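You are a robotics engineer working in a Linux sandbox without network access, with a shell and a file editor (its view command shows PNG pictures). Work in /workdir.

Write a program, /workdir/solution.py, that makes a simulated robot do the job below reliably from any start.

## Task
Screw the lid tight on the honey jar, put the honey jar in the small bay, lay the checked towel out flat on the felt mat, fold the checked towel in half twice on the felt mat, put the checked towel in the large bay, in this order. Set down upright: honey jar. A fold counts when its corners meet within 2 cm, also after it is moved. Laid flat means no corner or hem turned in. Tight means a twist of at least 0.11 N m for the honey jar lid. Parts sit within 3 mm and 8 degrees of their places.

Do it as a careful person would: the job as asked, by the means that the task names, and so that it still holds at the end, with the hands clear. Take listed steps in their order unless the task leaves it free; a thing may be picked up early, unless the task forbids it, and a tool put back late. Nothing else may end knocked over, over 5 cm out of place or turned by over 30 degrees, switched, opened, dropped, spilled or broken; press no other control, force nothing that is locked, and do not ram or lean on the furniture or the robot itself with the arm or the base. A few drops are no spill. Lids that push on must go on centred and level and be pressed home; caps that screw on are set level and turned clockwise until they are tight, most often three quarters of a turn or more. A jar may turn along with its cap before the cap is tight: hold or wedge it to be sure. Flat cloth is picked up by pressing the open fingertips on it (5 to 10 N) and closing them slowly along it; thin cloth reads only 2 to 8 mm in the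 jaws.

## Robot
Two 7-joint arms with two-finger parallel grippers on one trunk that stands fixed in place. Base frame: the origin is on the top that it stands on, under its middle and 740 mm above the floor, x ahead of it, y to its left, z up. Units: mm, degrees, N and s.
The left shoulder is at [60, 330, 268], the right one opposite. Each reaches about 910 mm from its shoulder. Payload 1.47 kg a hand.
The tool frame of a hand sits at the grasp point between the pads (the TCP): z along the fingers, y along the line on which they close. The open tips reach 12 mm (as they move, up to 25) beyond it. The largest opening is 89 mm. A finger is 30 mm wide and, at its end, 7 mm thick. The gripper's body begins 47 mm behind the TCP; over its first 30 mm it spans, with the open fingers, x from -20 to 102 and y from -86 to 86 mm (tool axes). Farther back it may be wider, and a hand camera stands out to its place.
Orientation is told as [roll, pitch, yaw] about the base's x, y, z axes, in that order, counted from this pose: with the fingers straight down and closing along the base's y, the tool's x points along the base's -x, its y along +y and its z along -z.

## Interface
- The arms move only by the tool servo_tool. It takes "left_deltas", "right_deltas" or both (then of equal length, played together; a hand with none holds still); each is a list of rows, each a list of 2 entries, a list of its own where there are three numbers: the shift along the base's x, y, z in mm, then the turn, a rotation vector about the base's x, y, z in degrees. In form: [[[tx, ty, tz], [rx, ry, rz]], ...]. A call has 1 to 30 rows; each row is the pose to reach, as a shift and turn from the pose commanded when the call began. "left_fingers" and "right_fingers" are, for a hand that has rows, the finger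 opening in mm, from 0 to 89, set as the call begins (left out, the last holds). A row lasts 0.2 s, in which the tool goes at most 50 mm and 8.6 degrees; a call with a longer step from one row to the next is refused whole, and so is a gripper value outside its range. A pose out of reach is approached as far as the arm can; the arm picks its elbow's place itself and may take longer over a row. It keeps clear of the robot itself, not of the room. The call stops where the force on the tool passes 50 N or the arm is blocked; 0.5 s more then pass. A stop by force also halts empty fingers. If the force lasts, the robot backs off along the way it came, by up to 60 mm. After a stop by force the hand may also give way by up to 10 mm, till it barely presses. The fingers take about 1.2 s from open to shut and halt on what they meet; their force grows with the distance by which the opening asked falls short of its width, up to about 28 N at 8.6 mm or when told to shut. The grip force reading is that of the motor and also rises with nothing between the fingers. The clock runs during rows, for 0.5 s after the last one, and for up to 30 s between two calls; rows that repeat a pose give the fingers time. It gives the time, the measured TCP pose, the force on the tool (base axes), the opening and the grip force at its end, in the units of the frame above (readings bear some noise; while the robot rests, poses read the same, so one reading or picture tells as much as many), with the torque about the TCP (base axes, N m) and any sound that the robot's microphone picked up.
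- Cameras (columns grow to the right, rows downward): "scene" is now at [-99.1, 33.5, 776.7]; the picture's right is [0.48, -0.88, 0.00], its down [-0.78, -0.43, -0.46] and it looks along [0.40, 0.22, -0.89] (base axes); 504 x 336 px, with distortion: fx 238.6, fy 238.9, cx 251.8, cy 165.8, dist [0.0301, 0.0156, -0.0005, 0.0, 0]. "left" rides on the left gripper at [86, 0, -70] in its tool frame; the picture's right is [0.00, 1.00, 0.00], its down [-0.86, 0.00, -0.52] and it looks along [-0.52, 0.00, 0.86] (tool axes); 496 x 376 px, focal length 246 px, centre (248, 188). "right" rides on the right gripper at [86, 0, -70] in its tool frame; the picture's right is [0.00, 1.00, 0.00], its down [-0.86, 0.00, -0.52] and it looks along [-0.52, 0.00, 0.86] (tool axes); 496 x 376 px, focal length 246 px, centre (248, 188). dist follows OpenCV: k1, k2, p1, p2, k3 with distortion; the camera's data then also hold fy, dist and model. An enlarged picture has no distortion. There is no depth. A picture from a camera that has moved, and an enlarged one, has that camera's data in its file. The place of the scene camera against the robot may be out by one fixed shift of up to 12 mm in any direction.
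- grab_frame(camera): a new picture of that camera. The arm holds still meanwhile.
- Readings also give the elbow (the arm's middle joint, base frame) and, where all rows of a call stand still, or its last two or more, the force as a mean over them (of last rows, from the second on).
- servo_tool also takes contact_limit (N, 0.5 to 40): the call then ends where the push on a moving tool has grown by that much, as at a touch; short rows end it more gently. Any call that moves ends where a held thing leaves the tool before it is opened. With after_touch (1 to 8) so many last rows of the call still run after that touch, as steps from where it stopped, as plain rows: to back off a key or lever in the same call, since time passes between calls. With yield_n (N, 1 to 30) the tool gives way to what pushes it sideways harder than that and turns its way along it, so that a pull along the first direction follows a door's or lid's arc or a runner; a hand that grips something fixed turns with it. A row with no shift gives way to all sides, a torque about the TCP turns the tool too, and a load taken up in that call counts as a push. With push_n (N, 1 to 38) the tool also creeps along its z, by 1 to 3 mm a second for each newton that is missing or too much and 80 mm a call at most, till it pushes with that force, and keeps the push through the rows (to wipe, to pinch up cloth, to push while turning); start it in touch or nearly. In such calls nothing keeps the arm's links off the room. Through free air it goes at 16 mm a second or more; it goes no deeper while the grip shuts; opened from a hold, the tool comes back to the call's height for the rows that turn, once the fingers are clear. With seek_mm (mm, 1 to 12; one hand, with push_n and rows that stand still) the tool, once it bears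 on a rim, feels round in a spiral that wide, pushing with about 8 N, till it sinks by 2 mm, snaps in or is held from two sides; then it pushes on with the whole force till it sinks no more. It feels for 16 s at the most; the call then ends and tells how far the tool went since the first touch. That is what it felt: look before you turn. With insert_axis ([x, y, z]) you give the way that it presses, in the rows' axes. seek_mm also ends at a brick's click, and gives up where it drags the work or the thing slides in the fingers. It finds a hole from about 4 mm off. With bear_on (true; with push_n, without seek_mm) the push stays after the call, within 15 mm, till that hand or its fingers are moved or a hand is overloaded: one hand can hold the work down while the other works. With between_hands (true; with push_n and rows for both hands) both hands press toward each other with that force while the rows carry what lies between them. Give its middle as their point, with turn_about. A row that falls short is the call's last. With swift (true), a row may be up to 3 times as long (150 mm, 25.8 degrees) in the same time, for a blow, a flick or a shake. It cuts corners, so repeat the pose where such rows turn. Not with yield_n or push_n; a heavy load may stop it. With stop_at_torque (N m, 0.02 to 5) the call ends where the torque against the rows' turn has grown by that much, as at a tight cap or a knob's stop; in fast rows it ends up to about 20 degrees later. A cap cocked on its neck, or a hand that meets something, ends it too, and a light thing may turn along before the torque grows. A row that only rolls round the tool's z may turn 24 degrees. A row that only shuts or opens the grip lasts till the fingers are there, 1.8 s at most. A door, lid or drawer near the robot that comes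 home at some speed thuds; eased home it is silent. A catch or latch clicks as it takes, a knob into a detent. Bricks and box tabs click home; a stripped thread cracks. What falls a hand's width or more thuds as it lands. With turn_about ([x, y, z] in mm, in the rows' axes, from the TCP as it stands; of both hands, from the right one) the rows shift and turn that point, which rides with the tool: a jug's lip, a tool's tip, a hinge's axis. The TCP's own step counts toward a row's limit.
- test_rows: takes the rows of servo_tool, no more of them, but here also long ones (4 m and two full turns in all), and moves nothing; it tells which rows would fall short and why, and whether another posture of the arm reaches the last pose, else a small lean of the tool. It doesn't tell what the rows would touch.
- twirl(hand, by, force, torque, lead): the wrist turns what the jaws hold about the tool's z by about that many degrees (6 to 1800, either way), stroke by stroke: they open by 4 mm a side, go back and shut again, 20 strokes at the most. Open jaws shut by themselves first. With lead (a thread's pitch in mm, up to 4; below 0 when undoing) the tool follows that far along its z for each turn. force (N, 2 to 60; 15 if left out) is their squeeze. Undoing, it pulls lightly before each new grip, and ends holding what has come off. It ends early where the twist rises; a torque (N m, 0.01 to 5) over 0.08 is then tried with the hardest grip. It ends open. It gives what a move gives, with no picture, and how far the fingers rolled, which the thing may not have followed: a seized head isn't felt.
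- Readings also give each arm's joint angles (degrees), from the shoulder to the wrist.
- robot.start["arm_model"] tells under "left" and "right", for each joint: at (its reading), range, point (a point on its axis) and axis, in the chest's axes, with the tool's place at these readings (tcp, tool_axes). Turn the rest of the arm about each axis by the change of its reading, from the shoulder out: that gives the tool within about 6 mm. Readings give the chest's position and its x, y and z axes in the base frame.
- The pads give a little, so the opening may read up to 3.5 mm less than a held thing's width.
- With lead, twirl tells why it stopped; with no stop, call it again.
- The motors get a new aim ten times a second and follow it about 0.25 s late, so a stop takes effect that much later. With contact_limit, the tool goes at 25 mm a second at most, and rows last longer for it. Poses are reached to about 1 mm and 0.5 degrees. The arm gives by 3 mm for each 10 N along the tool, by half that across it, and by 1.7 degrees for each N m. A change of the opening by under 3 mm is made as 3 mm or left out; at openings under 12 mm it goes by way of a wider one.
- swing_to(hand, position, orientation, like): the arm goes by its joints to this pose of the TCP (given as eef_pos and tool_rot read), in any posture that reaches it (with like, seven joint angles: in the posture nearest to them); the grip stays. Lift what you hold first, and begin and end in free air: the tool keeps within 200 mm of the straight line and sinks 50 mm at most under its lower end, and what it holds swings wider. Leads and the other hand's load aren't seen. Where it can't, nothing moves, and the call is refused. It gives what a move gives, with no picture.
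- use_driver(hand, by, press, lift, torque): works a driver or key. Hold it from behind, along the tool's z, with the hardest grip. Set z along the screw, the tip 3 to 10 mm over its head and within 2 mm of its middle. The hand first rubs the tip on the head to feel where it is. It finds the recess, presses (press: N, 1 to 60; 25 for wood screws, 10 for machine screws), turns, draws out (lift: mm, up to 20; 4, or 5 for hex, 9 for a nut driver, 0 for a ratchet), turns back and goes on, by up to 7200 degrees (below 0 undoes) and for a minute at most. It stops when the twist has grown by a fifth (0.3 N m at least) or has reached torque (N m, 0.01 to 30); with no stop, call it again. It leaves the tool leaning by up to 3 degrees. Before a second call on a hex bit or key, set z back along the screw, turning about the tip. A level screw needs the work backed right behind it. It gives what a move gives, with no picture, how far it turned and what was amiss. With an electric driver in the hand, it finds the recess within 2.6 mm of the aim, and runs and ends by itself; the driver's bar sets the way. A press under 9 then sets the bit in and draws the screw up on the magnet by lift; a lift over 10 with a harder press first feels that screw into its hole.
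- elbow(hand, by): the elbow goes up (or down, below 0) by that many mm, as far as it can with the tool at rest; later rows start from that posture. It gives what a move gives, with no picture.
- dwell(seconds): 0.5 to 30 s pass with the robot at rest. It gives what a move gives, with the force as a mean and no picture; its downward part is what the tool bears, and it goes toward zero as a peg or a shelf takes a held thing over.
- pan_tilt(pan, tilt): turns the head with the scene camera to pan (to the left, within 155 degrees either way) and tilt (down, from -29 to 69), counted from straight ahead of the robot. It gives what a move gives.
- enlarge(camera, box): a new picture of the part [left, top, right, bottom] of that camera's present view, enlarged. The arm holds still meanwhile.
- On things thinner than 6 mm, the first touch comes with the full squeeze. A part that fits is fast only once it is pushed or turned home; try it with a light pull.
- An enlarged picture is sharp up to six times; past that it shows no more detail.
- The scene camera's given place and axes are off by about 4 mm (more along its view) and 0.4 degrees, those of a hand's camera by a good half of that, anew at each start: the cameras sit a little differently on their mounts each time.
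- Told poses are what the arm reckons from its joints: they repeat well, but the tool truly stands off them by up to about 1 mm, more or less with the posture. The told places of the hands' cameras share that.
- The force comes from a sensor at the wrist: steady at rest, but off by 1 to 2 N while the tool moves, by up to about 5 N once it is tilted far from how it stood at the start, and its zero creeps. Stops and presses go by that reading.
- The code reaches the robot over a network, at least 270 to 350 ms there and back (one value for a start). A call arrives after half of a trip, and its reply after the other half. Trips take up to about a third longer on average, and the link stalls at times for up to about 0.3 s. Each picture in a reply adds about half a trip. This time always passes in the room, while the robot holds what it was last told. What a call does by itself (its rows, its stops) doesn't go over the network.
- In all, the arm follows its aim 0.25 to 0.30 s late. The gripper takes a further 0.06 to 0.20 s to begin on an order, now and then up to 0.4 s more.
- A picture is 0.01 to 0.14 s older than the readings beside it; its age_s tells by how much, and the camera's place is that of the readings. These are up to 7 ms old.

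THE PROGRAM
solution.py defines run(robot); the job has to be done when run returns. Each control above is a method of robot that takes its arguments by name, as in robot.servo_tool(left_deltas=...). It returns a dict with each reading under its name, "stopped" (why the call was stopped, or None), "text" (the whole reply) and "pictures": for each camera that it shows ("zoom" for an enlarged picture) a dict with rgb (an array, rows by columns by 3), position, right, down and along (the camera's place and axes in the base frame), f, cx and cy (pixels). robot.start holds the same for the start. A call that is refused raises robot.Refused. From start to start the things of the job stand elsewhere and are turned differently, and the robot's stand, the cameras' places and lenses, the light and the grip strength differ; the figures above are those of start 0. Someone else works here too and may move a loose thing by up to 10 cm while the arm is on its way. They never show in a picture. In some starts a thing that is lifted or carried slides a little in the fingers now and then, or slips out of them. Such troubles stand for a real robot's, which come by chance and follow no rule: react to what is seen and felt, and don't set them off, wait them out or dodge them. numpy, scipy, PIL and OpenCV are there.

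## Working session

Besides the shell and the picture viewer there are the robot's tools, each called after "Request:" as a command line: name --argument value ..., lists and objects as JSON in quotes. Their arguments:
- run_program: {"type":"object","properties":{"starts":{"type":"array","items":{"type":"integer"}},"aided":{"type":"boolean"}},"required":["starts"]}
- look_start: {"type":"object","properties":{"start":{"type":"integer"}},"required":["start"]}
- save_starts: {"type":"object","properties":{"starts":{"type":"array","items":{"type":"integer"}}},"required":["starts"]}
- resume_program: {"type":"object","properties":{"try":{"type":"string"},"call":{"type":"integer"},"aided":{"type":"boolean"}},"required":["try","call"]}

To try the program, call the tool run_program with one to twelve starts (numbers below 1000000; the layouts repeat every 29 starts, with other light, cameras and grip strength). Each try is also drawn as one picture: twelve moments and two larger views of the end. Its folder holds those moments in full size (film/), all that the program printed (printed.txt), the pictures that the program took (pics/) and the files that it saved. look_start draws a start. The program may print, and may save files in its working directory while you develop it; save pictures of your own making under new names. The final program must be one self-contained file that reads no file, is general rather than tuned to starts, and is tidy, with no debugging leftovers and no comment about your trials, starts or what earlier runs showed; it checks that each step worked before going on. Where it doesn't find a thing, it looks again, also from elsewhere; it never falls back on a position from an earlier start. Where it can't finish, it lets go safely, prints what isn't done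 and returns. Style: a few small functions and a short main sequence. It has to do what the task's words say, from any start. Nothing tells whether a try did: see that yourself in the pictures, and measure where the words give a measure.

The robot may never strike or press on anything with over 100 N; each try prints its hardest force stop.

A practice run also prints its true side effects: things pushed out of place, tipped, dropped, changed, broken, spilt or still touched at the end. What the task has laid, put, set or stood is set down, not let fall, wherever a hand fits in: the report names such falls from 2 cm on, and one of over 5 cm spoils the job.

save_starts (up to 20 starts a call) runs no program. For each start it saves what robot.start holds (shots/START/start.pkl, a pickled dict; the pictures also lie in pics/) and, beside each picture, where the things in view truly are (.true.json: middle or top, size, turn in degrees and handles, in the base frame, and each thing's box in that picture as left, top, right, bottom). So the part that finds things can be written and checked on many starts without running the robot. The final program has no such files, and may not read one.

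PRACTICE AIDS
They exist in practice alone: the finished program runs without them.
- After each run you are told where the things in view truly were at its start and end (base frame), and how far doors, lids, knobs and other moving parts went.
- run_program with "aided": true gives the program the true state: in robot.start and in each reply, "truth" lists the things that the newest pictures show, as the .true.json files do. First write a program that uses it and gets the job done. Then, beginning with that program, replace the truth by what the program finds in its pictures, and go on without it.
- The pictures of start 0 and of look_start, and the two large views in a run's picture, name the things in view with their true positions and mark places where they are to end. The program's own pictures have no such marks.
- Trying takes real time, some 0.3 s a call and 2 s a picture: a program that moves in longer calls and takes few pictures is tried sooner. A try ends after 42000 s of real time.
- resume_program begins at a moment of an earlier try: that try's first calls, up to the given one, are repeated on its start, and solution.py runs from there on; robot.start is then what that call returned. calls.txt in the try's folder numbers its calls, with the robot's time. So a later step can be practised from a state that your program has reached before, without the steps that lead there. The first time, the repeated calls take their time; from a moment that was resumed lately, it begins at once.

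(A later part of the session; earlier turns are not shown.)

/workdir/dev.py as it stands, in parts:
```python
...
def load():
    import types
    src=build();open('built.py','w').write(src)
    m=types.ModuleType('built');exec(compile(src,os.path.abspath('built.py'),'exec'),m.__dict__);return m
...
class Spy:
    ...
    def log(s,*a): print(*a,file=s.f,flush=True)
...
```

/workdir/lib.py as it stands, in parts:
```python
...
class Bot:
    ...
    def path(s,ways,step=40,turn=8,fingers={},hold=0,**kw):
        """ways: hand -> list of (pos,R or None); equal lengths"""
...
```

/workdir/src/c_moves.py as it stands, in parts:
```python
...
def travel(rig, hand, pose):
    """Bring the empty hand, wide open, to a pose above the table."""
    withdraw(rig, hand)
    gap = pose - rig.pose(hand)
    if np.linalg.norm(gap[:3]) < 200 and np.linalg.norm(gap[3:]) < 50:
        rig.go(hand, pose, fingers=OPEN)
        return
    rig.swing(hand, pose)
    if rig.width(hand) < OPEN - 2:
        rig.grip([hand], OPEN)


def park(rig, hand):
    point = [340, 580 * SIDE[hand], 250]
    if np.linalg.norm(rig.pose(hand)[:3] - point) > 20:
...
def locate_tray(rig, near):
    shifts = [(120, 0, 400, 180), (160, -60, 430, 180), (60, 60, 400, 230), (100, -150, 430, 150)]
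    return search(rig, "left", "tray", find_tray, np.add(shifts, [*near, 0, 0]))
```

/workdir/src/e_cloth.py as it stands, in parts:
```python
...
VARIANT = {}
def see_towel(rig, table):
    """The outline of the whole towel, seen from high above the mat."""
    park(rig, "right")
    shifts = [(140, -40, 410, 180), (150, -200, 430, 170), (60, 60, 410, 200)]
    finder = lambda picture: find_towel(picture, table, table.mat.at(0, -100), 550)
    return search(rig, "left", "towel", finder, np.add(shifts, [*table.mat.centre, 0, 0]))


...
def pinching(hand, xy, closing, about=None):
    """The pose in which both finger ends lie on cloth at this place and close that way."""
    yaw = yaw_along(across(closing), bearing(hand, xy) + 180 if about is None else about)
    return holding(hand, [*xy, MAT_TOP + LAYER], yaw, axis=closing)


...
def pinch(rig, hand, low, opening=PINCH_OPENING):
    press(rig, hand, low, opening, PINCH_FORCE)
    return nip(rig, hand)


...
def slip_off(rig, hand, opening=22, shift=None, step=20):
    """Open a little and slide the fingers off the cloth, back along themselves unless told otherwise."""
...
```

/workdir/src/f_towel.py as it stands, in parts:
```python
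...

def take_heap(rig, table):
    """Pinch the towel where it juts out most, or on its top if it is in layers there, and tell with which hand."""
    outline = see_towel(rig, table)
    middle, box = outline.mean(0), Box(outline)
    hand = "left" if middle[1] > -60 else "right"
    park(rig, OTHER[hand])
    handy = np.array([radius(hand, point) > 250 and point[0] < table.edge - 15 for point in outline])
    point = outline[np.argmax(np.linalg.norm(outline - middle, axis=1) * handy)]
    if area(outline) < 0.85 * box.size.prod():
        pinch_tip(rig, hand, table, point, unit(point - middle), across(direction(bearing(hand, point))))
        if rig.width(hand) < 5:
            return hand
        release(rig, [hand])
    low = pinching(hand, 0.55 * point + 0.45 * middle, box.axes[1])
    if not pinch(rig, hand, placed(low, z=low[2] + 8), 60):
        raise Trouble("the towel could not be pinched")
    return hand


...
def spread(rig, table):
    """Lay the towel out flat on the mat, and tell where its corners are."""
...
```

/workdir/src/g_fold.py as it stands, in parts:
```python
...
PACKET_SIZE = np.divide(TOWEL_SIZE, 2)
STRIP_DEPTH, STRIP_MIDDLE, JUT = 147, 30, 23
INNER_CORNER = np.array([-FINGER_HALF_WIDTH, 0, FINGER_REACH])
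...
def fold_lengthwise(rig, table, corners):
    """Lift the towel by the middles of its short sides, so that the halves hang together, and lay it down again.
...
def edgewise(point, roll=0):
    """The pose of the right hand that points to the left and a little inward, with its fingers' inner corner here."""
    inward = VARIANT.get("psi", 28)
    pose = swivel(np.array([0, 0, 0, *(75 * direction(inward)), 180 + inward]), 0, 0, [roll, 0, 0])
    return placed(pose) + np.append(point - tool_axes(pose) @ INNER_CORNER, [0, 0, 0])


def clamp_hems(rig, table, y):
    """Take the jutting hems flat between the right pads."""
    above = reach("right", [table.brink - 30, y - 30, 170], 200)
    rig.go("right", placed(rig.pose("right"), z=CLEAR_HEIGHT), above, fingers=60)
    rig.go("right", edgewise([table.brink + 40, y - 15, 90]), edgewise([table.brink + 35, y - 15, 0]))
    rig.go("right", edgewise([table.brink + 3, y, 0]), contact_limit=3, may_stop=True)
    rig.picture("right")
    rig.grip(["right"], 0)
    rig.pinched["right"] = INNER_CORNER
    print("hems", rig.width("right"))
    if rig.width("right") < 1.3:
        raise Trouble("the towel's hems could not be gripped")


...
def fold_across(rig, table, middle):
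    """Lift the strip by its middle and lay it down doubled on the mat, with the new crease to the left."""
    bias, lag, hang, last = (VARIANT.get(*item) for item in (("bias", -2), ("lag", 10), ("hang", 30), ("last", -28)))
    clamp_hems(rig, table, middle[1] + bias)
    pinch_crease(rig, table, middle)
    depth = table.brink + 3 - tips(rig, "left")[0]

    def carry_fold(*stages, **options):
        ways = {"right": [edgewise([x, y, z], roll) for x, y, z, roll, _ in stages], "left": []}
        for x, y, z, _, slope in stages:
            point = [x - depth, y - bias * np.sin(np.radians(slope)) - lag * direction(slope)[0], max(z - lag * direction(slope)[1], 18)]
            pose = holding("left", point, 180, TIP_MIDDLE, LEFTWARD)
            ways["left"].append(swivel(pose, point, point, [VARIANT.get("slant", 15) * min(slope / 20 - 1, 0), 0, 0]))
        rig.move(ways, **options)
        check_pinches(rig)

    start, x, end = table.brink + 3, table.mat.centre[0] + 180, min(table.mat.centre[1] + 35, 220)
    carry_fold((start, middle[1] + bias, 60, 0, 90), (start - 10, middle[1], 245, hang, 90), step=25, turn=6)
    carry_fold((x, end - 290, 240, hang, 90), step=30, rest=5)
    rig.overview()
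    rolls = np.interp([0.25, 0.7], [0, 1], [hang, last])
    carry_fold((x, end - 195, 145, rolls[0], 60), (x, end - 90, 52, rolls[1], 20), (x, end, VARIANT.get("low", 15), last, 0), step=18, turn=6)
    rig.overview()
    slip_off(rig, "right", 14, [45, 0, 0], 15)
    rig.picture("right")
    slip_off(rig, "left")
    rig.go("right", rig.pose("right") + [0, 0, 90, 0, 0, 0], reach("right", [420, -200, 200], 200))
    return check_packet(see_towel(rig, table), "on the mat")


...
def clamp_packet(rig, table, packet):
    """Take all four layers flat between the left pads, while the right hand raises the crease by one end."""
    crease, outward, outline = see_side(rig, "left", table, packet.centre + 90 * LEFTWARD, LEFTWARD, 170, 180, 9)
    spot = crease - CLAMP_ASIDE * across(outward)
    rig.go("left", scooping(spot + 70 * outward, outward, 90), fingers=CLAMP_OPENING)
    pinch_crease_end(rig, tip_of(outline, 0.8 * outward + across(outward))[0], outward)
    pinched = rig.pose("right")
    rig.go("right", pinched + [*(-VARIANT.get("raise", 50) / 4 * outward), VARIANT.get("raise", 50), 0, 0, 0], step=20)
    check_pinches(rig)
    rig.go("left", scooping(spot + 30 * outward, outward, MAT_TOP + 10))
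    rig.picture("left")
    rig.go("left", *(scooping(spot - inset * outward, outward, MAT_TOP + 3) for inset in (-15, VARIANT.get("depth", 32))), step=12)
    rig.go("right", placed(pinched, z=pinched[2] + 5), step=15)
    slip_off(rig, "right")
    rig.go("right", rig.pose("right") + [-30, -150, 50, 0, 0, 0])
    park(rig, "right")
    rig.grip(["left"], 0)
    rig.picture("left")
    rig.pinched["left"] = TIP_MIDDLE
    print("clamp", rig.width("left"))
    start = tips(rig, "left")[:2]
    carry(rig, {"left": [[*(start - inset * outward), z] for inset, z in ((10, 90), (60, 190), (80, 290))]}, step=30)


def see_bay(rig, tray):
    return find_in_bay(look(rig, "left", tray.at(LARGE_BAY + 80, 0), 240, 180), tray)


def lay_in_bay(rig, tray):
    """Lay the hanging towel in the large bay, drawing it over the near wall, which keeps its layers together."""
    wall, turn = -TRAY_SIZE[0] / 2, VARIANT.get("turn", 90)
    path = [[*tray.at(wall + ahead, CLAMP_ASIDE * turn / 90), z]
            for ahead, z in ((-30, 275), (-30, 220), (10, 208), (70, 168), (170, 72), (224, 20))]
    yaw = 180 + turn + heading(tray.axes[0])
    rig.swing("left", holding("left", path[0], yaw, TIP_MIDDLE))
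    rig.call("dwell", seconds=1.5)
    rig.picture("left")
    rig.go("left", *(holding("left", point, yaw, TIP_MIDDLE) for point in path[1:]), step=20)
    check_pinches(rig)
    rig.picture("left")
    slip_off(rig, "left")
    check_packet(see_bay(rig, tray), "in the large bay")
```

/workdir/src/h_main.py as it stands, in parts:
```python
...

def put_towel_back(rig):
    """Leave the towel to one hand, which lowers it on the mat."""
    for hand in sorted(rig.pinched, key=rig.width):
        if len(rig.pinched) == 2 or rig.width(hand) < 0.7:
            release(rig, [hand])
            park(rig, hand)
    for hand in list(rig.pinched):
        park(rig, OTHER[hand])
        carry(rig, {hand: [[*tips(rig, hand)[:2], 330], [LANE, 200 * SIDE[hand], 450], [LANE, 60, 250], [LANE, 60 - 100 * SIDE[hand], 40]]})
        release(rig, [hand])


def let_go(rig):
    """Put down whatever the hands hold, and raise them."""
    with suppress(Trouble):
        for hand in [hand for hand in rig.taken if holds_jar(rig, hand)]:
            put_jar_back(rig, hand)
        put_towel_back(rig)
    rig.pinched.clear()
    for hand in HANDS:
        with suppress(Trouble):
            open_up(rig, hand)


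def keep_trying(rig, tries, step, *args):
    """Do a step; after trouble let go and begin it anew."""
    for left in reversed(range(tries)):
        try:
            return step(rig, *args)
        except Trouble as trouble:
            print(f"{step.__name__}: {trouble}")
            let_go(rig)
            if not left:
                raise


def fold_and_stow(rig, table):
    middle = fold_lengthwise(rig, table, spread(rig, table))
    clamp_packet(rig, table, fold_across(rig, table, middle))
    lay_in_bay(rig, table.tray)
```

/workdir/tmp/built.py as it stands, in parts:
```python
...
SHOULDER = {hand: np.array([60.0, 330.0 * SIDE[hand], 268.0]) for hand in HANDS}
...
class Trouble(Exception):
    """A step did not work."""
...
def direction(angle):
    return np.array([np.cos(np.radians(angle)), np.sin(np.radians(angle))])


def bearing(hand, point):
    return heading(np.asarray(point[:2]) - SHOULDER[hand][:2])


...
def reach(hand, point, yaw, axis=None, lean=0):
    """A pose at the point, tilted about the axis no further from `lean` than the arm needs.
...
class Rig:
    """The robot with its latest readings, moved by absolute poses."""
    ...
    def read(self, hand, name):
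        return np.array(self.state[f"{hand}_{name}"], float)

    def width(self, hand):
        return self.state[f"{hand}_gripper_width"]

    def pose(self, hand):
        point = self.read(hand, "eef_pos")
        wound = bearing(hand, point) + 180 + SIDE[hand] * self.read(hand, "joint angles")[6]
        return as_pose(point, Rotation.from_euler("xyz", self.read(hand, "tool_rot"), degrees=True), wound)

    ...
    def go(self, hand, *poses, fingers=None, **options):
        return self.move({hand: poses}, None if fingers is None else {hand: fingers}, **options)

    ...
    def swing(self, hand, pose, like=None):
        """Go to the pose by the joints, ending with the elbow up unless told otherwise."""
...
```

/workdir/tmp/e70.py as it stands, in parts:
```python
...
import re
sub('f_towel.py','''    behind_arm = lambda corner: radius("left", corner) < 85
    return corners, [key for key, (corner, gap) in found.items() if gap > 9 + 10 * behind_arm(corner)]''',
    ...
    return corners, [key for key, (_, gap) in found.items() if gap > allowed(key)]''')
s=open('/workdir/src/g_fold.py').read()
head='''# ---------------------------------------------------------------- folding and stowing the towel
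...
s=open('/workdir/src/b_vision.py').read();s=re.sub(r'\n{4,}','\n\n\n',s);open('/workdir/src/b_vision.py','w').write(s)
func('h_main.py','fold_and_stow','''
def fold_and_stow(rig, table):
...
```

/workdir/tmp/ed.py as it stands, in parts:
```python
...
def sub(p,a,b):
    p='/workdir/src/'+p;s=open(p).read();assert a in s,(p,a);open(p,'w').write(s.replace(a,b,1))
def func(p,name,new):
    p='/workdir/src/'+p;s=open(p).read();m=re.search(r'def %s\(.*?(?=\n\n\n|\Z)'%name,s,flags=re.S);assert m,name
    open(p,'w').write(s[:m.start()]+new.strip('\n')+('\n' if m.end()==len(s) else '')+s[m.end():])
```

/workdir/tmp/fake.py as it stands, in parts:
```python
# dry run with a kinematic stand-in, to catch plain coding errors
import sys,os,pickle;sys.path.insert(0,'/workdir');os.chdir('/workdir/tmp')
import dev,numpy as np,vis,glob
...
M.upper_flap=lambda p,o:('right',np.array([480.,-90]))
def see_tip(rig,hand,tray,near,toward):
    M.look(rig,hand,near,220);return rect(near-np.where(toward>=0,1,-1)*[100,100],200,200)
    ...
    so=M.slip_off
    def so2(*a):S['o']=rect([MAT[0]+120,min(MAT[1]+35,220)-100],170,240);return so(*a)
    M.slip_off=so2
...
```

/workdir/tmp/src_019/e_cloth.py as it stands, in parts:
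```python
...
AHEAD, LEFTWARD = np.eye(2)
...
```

```bash
cd /workdir; for s in 20 23 4; do echo == $s; grep -E "^#|>>> err|! " runs/070_start$s/log.txt | grep -v grab | awk '/^#/{h=$1" "$2" "$3" "$5;next}{print h,$0}' | sed 's/  */ /g' | cut -c1-200; done; for s in 22 16 9 21; do echo == $s; grep -E "^#|>>> err|! " runs/070_start$s/log.txt | grep -v grab | awk '/^#/{h=$1" "$5;next}{print h,$0}' | sed 's/  */ /g' | cut -c1-200 | grep -E "clamp|carry|!"; done
```

```text
== 20
#3 t=15.6 r=13 clamp_hems<ch2 >>> err right [ 0.2 -0.4 -0.8 -0.1 0.4 0. ] [17.4 26.7 20.3 92.8 -9.9 62.8 20.3]
#4 t=19.2 r=15 clamp_hems<ch2 >>> err right [-1.1 0.8 -0.3 0.3 -0.3 0. ] [ 2.3 98.1 41.6 21.2 26.5 93.2 -25.6]
#5 t=21.4 r=17 clamp_hems<ch2 >>> err right [ 1.2 -1.4 0.9 0.1 -0.1 -0. ] [ -2.2 80.5 28.8 53.9 40.9 81.8 -36.3]
#10 t=28.7 r=24 crease<fold_across >>> err left [-0.9 -0.1 -0.2 -0.1 -0.1 -0.2] [ 37.3 17.1 1.4 126. -0.6 36.7 38.9]
#11 t=31.7 r=26 carry_fold<fold_across >>> err right [ 0.4 0.1 1.1 0. -0.5 -0.5] [-15. 66.9 44.5 69.4 55.7 90.4 -42.6]
#11 t=31.7 r=26 carry_fold<fold_across >>> err left [ 0.3 0.5 -0.2 0. -0.1 0.3] [ 36.6 -0.8 2.5 112.7 0. 68. 39.4]
#12 t=35.0 r=29 carry_fold<fold_across >>> err right [-0.3 0.8 -0.3 -0. 0.6 0.5] [-38.4 53.8 41.3 93.3 50.9 103.2 -52.6]
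#12 t=35.0 r=29 carry_fold<fold_across >>> err left [ 0.1 0. -0.4 0. 0. -0.1] [48. 16.2 12.1 92.5 -3.5 71.7 60.6]
#15 t=42.4 r=39 carry_fold<fold_across >>> err right [ 0.5 -0.5 -0.6 -0.2 0.3 0.2] [ 14.5 60.6 25.1 74.3 33.8 60.1 -11. ]
#15 t=42.4 r=39 carry_fold<fold_across >>> err left [ 0.3 -0. 0.7 0.2 -0.2 0.1] [ 31.2 -2.2 0.2 158. 38.6 20.3 -4.5]
#19 t=47.7 r=62 slip_off<fold_across >>> err right [ 0.2 -0.6 0.1 -0.1 0. -0. ] [16.5 69.9 23.5 55.7 30.4 68.9 -7. ]
#22 t=51.7 r=75 slip_off<fold_across >>> err left [ 0.4 0.5 -0.3 0. 0.3 0. ] [ 27.7 -18.5 -3.3 158.3 21.4 35.8 7.5]
#23 t=54.9 r=77 fold_across<run >>> err right [-0.8 0. -0.8 0.1 -0.1 0. ] [ 5.3 -15.4 13.8 137.5 4.4 57.5 -3.8]
== 23
#3 t=11.8 r=10 clamp_hems<ch2 >>> err right [-0.3 0.8 -0.6 -0.2 0.2 0.3] [ 18.8 20.9 22.5 101.4 -9.1 59.8 24.4]
#4 t=15.5 r=13 clamp_hems<ch2 >>> err right [-0.3 -0.5 -0.3 0.4 0. -0.4] [ -2.2 87.1 37.9 45.2 28.2 87.6 -31.9]
#5 t=17.8 r=14 clamp_hems<ch2 >>> err right [ 0.6 -0.1 0.3 0.3 -0.2 -0.5] [ -5.6 79.9 38.3 62.2 30. 78.9 -35.4]
#10 t=25.1 r=21 crease<fold_across >>> err left [-0.6 0.6 -0.3 -0.3 -0.3 0.3] [ 43.1 11.2 -0.5 134.8 0.2 33.7 42.8]
#11 t=28.2 r=23 carry_fold<fold_across >>> err right [ 0.2 -0. 0.5 -0.4 0.1 0.2] [-19.5 58.6 50.6 78.7 42.1 85.5 -33.7]
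#11 t=28.2 r=23 carry_fold<fold_across >>> err left [ 0.2 0.4 0.3 0.1 0.3 -0.2] [ 42.8 -5.4 1.9 117.6 0.4 68.1 44.4]
#12 t=31.1 r=26 carry_fold<fold_across >>> err right [ 0. 0.5 -0.4 0.3 0.1 0. ] [-39.6 45.7 53.3 103.5 43.3 88.9 -44. ]
#12 t=31.1 r=26 carry_fold<fold_across >>> err left [-0.1 -0.1 0. -0.1 -0. 0.1] [ 49.4 1.1 10.3 111.3 -0.1 67.6 59.9]
#15 t=38.2 r=33 carry_fold<fold_across ! right hand out of reach, approached as far as the arm can: row 20 (row 20: the arm is stretched; short by 18.0 mm and 5.0 degrees)
#15 t=38.2 r=33 carry_fold<fold_across >>> err right [ -0.7 -49.1 18.2 11.8 0.4 3.9] [35.7 80.8 23.5 22.3 6.4 97.4 30.3]
#15 t=38.2 r=33 carry_fold<fold_across >>> err left [ -0.2 -33.4 10.7 5.2 -0.1 -0. ] [ 42.3 -17.2 -16.1 170.1 10.6 22.3 16.9]
#19 t=43.0 r=37 slip_off<fold_across ! right hand out of reach, approached as far as the arm can: row 1 (row 1: the arm is stretched; short by 10.0 mm and 0.0 degrees)
#19 t=43.0 r=37 slip_off<fold_across >>> err right [-44. -0.3 -0.2 0.1 -0.1 -0.1] [35.5 80.6 23.6 22.6 6.4 97.2 30.2]
#22 t=47.3 r=42 slip_off<fold_across >>> err left [ 0.1 0.2 -0.1 -0.1 -0.1 -0. ] [ 34.1 -34.9 -11.8 166.9 3.1 43.3 21.9]
#23 t=48.7 r=43 fold_across<run ! right hand out of reach, approached as far as the arm can: row 2 (row 2: the arm is stretched; short by 10.0 mm and 0.0 degrees)
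#23 t=48.7 r=43 fold_across<run >>> err right [ 49.9 372.8 -104.4 9.2 34. -6.7] [ 34.7 75.8 25.1 24. 5.9 100.2 32.2]
#24 t=49.8 r=44 withdraw<travel ! right hand out of reach, approached as far as the arm can: row 1 (row 1: the arm is stretched; short by 24.0 mm and 0.0 degrees)
#24 t=49.8 r=44 withdraw<travel >>> err right [-29.3 7.4 -42.1 0. -0.1 0. ] [ 34.7 75.8 25.2 23.5 5.9 100.7 32.3]
== 4
#3 t=13.1 r=11 clamp_hems<ch2 >>> err right [ 0.3 -0.3 -0.2 -0.2 0.2 0.1] [22.9 25.8 13.5 92.9 -6.7 62.3 18.2]
#4 t=15.9 r=13 clamp_hems<ch2 ! right hand out of reach, approached as far as the arm can: row 10 (row 10: the arm is stretched; short by 13.0 mm and 8.0 degrees)
#4 t=15.9 r=13 clamp_hems<ch2 >>> err right [-5.4 -0.5 97.5 -5.8 -4.3 -1.6] [ 3.2 84. 33.9 26.5 28.6 98.7 -19.7]
#5 t=20.4 r=16 clamp_hems<ch2 ! right hand out of reach, approached as far as the arm can: row 3 (row 3: the arm is stretched; short by 11.0 mm and 1.0 degrees)
#5 t=20.4 r=16 clamp_hems<ch2 >>> err right [ 1.2 -1.8 10.7 -0.8 -0.7 -0.2] [ 5.1 96.2 38.2 21.1 27.1 97.8 -26.1]
#10 t=27.1 r=23 crease<fold_across >>> err left [ 0. 0.6 -0.4 0.1 0.6 -0. ] [ 36.4 17.5 2. 125.3 -0.5 37.8 38.8]
#11 t=29.9 r=25 carry_fold<fold_across >>> err right [-0.4 -0.5 0.2 -0.1 -0.4 -0.2] [-11.9 75.4 51.1 55.5 44.4 95.9 -37.2]
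#11 t=29.9 r=25 carry_fold<fold_across >>> err left [-0.3 -0.2 1. -0.1 -0.2 0.1] [ 36. -0.9 3.2 112.6 0. 68. 39.3]
#12 t=32.8 r=28 carry_fold<fold_across >>> err right [ 0.6 0.3 -0.1 0.2 0.3 0. ] [-35. 61. 49.8 87.2 43.9 99.1 -48.7]
#12 t=32.8 r=28 carry_fold<fold_across >>> err left [ 0.3 0.1 -0.8 -0.1 -0.1 -0. ] [ 44.4 7.7 11.7 103.6 -1.7 68.7 56.6]
#15 t=40.2 r=41 carry_fold<fold_across >>> err right [ 0.6 0.2 -0.1 -0.1 0. 0.2] [22.1 77.6 28.8 43.8 24.4 74.8 -1.7]
#15 t=40.2 r=41 carry_fold<fold_across >>> err left [-0.2 -0.4 0.5 0.1 0. -0.1] [ 32.2 -5.6 -10. 161.3 35.5 22.5 -10.7]
#19 t=45.2 r=61 slip_off<fold_across ! right hand out of reach, approached as far as the arm can: row 2 (row 2: the arm is stretched; short by 9.0 mm and 0.0 degrees)
#19 t=45.2 r=61 slip_off<fold_across >>> err right [-30.2 -1.3 0.9 -0. -0.1 -0.1] [27.1 88.8 28.2 20.5 23.3 85.2 1.9]
#22 t=49.5 r=82 slip_off<fold_across >>> err left [-0.6 0.4 -0.4 0. 0. 0. ] [ 23.2 -22.2 -8.5 160.7 17.9 38.7 1.4]
#23 t=53.2 r=85 fold_across<run >>> err right [-0.9 -0.2 -1.2 -0.1 0.1 -0.3] [ 10. -15. 9.4 137.3 2.7 57.6 -2.1]
== 22
#3 clamp_hems<ch2 >>> err right [ 0.2 0. 0.1 -0.3 -0. 0. ] [24.4 25.6 11.8 93.1 -6. 62.1 17.9]
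#4 clamp_hems<ch2 >>> err right [-1.8 -0.1 0.5 0.4 0.1 -0.1] [ 2.1 96.6 37. 23.3 31.1 93.1 -26.6]
#5 clamp_hems<ch2 >>> err right [ 1.6 -0.1 -0.2 0.1 -0.1 -0. ] [ -0.4 80.3 25.3 52.9 44.2 83.1 -37.1]
#11 carry_fold<fold_across >>> err right [ 0.2 0.1 0.7 0.2 -0.3 -0.2] [-12.2 76.7 45.5 62.2 60.9 98.3 -50.6]
#11 carry_fold<fold_across >>> err left [ 0.5 -0.2 0.6 0.1 0.1 -0.1] [ 34.1 -0.6 5. 112.3 0. 68.4 39. ]
#12 carry_fold<fold_across >>> err right [-0.2 -0. -0.4 0.2 -0.3 -0.2] [-29.2 62.3 41.6 90.9 59.3 103.4 -61.9]
#12 carry_fold<fold_across >>> err left [-0. 0. -0.7 -0.1 -0.1 0.3] [ 41.4 3.7 12.6 108.5 -0.9 67.8 54.6]
#15 carry_fold<fold_across >>> err right [-0.2 -0.9 0.6 -0.4 0.3 0.1] [35.3 81.7 13.3 25.1 24.5 81.5 17.7]
#15 carry_fold<fold_across >>> err left [-0.5 0.2 0.9 0.1 -0. -0.3] [ 36.1 -7.6 -19.4 162.8 31.2 23. -12.2]
#19 slip_off<fold_across ! right hand out of reach, approached as far as the arm can: row 1 (row 1: the arm is stretched; short by 11.0 mm and 0.0 degrees)
== 16
#3 clamp_hems<ch2 >>> err right [ 0.1 -0.1 0.2 -0.1 -0. -0.2] [ 21. 10.9 20.6 114.2 -4.7 55.7 24. ]
#4 clamp_hems<ch2 >>> err right [ 0.1 0.3 0.7 0.2 -0. -0.1] [ -7.3 66.1 27.2 82.6 46.8 73.4 -47.4]
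#5 clamp_hems<ch2 >>> err right [-0.3 -0.7 -0.3 0.3 0.1 -0.2] [ -7.7 62.7 28.6 91.1 49.1 69. -50.5]
#11 carry_fold<fold_across >>> err right [ 0.1 1.4 -1. -0.1 -0.3 0.1] [-22.4 50.1 44. 99.9 63.5 86.5 -56.9]
#11 carry_fold<fold_across >>> err left [-0.2 0.8 0.2 -0.2 0. -0.1] [ 45.5 -14.7 2.3 127. 0.8 67.5 47.4]
#12 carry_fold<fold_across >>> err right [-0.1 -0.4 -0.1 -0.2 0.3 0.3] [-43.9 37.2 38.9 117.4 53.6 104. -64.7]
#12 carry_fold<fold_across >>> err left [-0.1 -0.1 -0.3 -0. 0.1 0.1] [ 53.6 7.3 14.9 104. -1.9 69. 69.3]
#15 carry_fold<fold_across >>> err right [ 0.1 -0.6 1.3 0.1 0. -0.2] [ 12.9 46.8 29.2 101.4 43.9 46.6 -18.8]
#15 carry_fold<fold_across >>> err left [ 0.3 -0.4 -0. 0.2 0.1 0.1] [ 47.3 -17.4 -5.9 174.4 70.5 17.7 -25.6]
#22 slip_off<fold_across ! left hand out of reach, approached as far as the arm can: row 2 (row 2: the arm would meet the robot's body; short by 6.0 mm and 0.0 degrees)
== 9
#3 clamp_hems<ch2 >>> err right [ 0.2 0.6 0.2 0.1 0.1 -0.2] [22. 25.8 14.7 93. -7. 62.2 18.7]
#4 clamp_hems<ch2 ! right hand out of reach, approached as far as the arm can: row 11 (row 11: the arm is stretched; short by 10.0 mm and 0.0 degrees)
#4 clamp_hems<ch2 >>> err right [ 1.7 -0.9 70. 0.2 -0.4 -0.2] [ 1.2 91.2 42.4 23.7 26.3 97. -21.3]
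#5 clamp_hems<ch2 >>> err right [-0.3 -0.7 -0.1 0.1 -0.2 -0.2] [ -3.2 86.3 37. 46.5 30.5 84.5 -31.9]
#11 carry_fold<fold_across >>> err right [ 0.1 -0.3 0.4 0. -0. -0.1] [-16.2 73.1 52.7 64.1 45.9 90.2 -38.7]
#11 carry_fold<fold_across >>> err left [-0.5 0.1 0.9 -0.1 -0.1 -0. ] [ 36. -0.9 3.2 112.7 0.1 68.1 39.2]
#12 carry_fold<fold_across >>> err right [-0.1 0.6 -0. 0.1 0. -0.1] [-38.7 59.8 51.6 92.4 45.3 94.9 -48.7]
#12 carry_fold<fold_across >>> err left [-0. -0.1 -0.8 0. 0. 0.1] [ 44.3 7.8 11.7 103.4 -1.7 69. 56.6]
#15 carry_fold<fold_across >>> err right [ 0.9 -0.1 0.8 -0.3 -0.2 0.2] [ 15.4 71.6 32.7 61. 30.2 62.6 -11.8]
#15 carry_fold<fold_across >>> err left [-0.4 -0.3 0.1 0.2 -0.2 -0.1] [ 31.9 -5.5 -9.5 161.4 35.7 22.1 -10.7]
== 21
#3 clamp_hems<ch2 >>> err right [ 0.4 0.3 -0.1 -0.1 0.1 -0.2] [ 19.9 11.2 21.7 113.9 -5. 55.9 24.3]
#4 clamp_hems<ch2 >>> err right [ 0.1 -0.5 -0.1 0.2 0. -0.1] [ -5.3 71.6 28.1 72.1 39.6 80.6 -43.6]
#5 clamp_hems<ch2 >>> err right [-0.3 -0.1 0.3 0.2 -0.1 -0.3] [ -5.9 67.1 29.3 82.3 41.7 75.1 -46.5]
#11 carry_fold<fold_across >>> err right [ 0.4 0.2 0.7 -0.1 -0.1 0.2] [-20.3 54.4 45.1 91.8 56.3 90.2 -54.1]
#11 carry_fold<fold_across >>> err left [ 0.3 -0.9 0.4 0. 0. 0. ] [ 42.7 -14.4 5.1 126.6 1.4 67.8 47. ]
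#12 carry_fold<fold_across >>> err right [-0.2 0.1 0.1 -0.1 -0.1 -0.3] [-42.5 40.6 41.1 111.8 48.5 105.4 -63.5]
#12 carry_fold<fold_across >>> err left [ 0. 0.8 -0.5 0.1 0.1 -0. ] [ 51. 7.2 17.7 104.3 -2.3 68.9 69.4]
#15 carry_fold<fold_across >>> err right [ 1.5 -1. 2.6 -0.3 -0. 0.3] [21.9 51.4 23.4 85. 24.6 61.9 5.5]
#15 carry_fold<fold_across >>> err left [-0.3 -0.2 0.4 0. 0.1 -0.1] [ 56.5 -18.8 -15.8 175.8 27. 14. 15.3]
```

```bash
cd /workdir && cat > tmp/e71.py <<'E'
import sys;sys.path.insert(0,'/workdir/tmp')
from ed import *
sub('g_fold.py','147, 30, 23','147, 15, 23')
sub('g_fold.py','edgewise([table.brink + 40, y - 15, 90]), edgewise([table.brink + 35, y - 15, 0])','edgewise([table.brink + 28, y - 15, 80]), edgewise([table.brink + 28, y - 15, 0])')
sub('g_fold.py','table.mat.centre[0] + 180, min','min(table.mat.centre[0] + 185, 450), min')
sub('g_fold.py','("bias", -2), ("lag", 10), ("hang", 30), ("last", -28)','("bias", -1), ("lag", 10), ("hang", 30), ("last", -30)')
sub('g_fold.py','''    slip_off(rig, "left")
    rig.go("right", rig.pose("right") + [0, 0, 90, 0, 0, 0], reach''','''    slip_off(rig, "left", shift=[8, 15, 70])
    rig.go("right", rig.pose("right") + [0, -40, 90, 0, 0, 0], reach''')
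sub('g_fold.py','''    print("clamp", rig.width("left"))
''','''    print("clamp", rig.width("left"))
    if rig.width("left") < 2:
        raise Trouble("the folded towel could not be gripped")
''')
sub('c_moves.py','''    rig.swing(hand, pose)
    if rig''','''    try:
        rig.swing(hand, pose)
    except Trouble:
        here = rig.pose(hand)
        rig.go(hand, reach(hand, [*(SHOULDER[hand][:2] + 400 * direction(bearing(hand, here))), 250], here[5]))
        rig.swing(hand, pose)
    if rig''')
s=open('/workdir/src/g_fold.py').read()
bay=s[s.index('def see_bay'):s.index('def lay_in_bay')]
open('/workdir/src/g_fold.py','w').write(s.replace(bay,''))
sub('e_cloth.py','def see_tip',bay+'def see_tip')
s=open('/workdir/src/h_main.py').read()
back=s[s.index('def put_towel_back'):s.index('def let_go')]
open('/workdir/src/h_main.py','w').write(s.replace(back,''))
open('/workdir/src/e_cloth.py','a').write('\n\n'+back.rstrip('\n')+'\n')
sub('f_towel.py','def take_heap','''def see_heap(rig, table):
    """The outline of the towel on the table, fetched back first if it lies badly folded in the bay."""
    with suppress(Trouble):
        return see_towel(rig, table)
    outline = see_bay(rig, table.tray)
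    if outline is not None:
        pinch(rig, "left", pinching("left", outline.mean(0), AHEAD) + [0, 0, 12, 0, 0, 0], 60)
        put_towel_back(rig)
    return see_towel(rig, table)


def take_heap''')
sub('f_towel.py','''    outline = see_towel(rig, table)
    middle, box''','''    outline = see_heap(rig, table)
    middle, box''')
sub('h_main.py','the job\n','the job\n\nLAST_TRY_BY = 1500\n\n')
sub('h_main.py','if not left:','if not left or rig.state["time"] > LAST_TRY_BY:')
func('h_main.py','fold_and_stow','''
def fold_and_stow(rig, table):
    middle = fold_lengthwise(rig, table, spread(rig, table))
    packet = fold_across(rig, table, middle)
    table.tray = locate_tray(rig, table.tray.centre)
    clamp_packet(rig, table, packet)
    lay_in_bay(rig, table.tray)


def run(robot):
    rig = Rig(robot)
    to_do = ["screwing the lid tight", "putting the jar in the small bay", "folding the towel and putting it in the large bay"]
    try:
        table = keep_trying(rig, 2, survey)
        jar = keep_trying(rig, 5, close_jar, table)
        to_do.pop(0)
        keep_trying(rig, 3, stow_jar, table, jar)
        to_do.pop(0)
        keep_trying(rig, 5, fold_and_stow, table)
        print("The job is done.")
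    except Trouble:
        print("Not done:", "; ".join(to_do))
''')
E
python3 tmp/e71.py && MAT=315,160 python3 tmp/fake.py | tail -3
cat > tmp/batch.py <<'E'
import sys,os,traceback,time;sys.path.insert(0,'/workdir');sys.path.insert(0,'/workdir/tmp')
import dev, numpy as np, json
def run(robot):
    cfg=json.load(open('/workdir/tmp/batch.json'))
    M=dev.load();spy=dev.Spy(robot,limit=cfg['minutes']*60)
    M.print=lambda *a:(print(*a) if str(a[0]).startswith(('TROUBLE','The job','Not done')) else None,spy.log('>>>',*a))
    M.VARIANT.update(cfg['variants'].get(os.getcwd().split('start')[-1],{}));M.print('VARIANT',M.VARIANT)
    try:M.run(spy)
    except dev.Late:M.print('TROUBLE late')
E
cp tmp/batch.py solution.py
python3 - <<'E'
import json
A={};B=dict(hang=15,last=-45,bias=5);C=dict(hang=45,last=-22,bias=-3,low=17);D=dict(lag=2);E=dict(lag=18);F=dict(jut=27,bias=-2)
V={'78':A,'56':A,'58':B,'59':C,'60':D,'61':A,'62':B,'63':C,'67':D,'74':A,'80':E,'65':F}
json.dump({'minutes':68,'variants':{k:dict(v,slack=45) for k,v in V.items()}},open('/workdir/tmp/batch.json','w'))
print([int(k) for k in V],[int(k)%29 for k in V])
E
rm -rf tmp/src_071; cp -r src tmp/src_071; df -h /workdir | tail -1
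```

```text
span 444.0
hems 4
crease [451.  15.] 440.0
[78, 56, 58, 59, 60, 61, 62, 63, 67, 74, 80, 65] [20, 27, 0, 1, 2, 3, 4, 5, 9, 16, 22, 7]
/dev/vda        252G  3.0G   79G   4% /
Traceback (most recent call last):
  File "/workdir/tmp/fake.py", line 78, in <module>
    M.clamp_packet(rig,table,M.fold_across(rig,table,M.fold_lengthwise(rig,table,corners)));M.lay_in_bay(rig,table.tray);print(f.t,f.n);M.let_go(rig)
                             ~~~~~~~~~~~~~^^^^^^^^^^^^^^^^^^^^^^^^^^^^^^^^^^^^^^^^^^^^^^^^
  File "/workdir/tmp/built.py", line 1254, in fold_across
    slip_off(rig, "left", shift=[8, 15, 70])
    ~~~~~~~~^^^^^^^^^^^^^^^^^^^^^^^^^^^^^^^^
TypeError: so2() got an unexpected keyword argument 'shift'
```

```bash
cd /workdir && sed -i 's/def so2(\*a):/def so2(*a,**k):/; s/return so(\*a)/return so(*a,**k)/' tmp/fake.py && sed -i 's/    M.clamp_packet(rig,table,M.fold_across(rig,table,M.fold_lengthwise(rig,table,corners)));M.lay_in_bay(rig,table.tray);/    M.spread=lambda *a:corners;M.fold_and_stow(rig,table);/' tmp/fake.py && MAT=315,160 python3 tmp/fake.py | tail -4; python3 -m pyflakes tmp/built.py 2>&1 | head
```

```text
side [array([350., 215.]), array([520., 215.])]
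clamp 4
packet in the large bay [435.  95.] [170. 240.] 1.0
391.70000000000056 200
python3.13: No module named pyflakes
```

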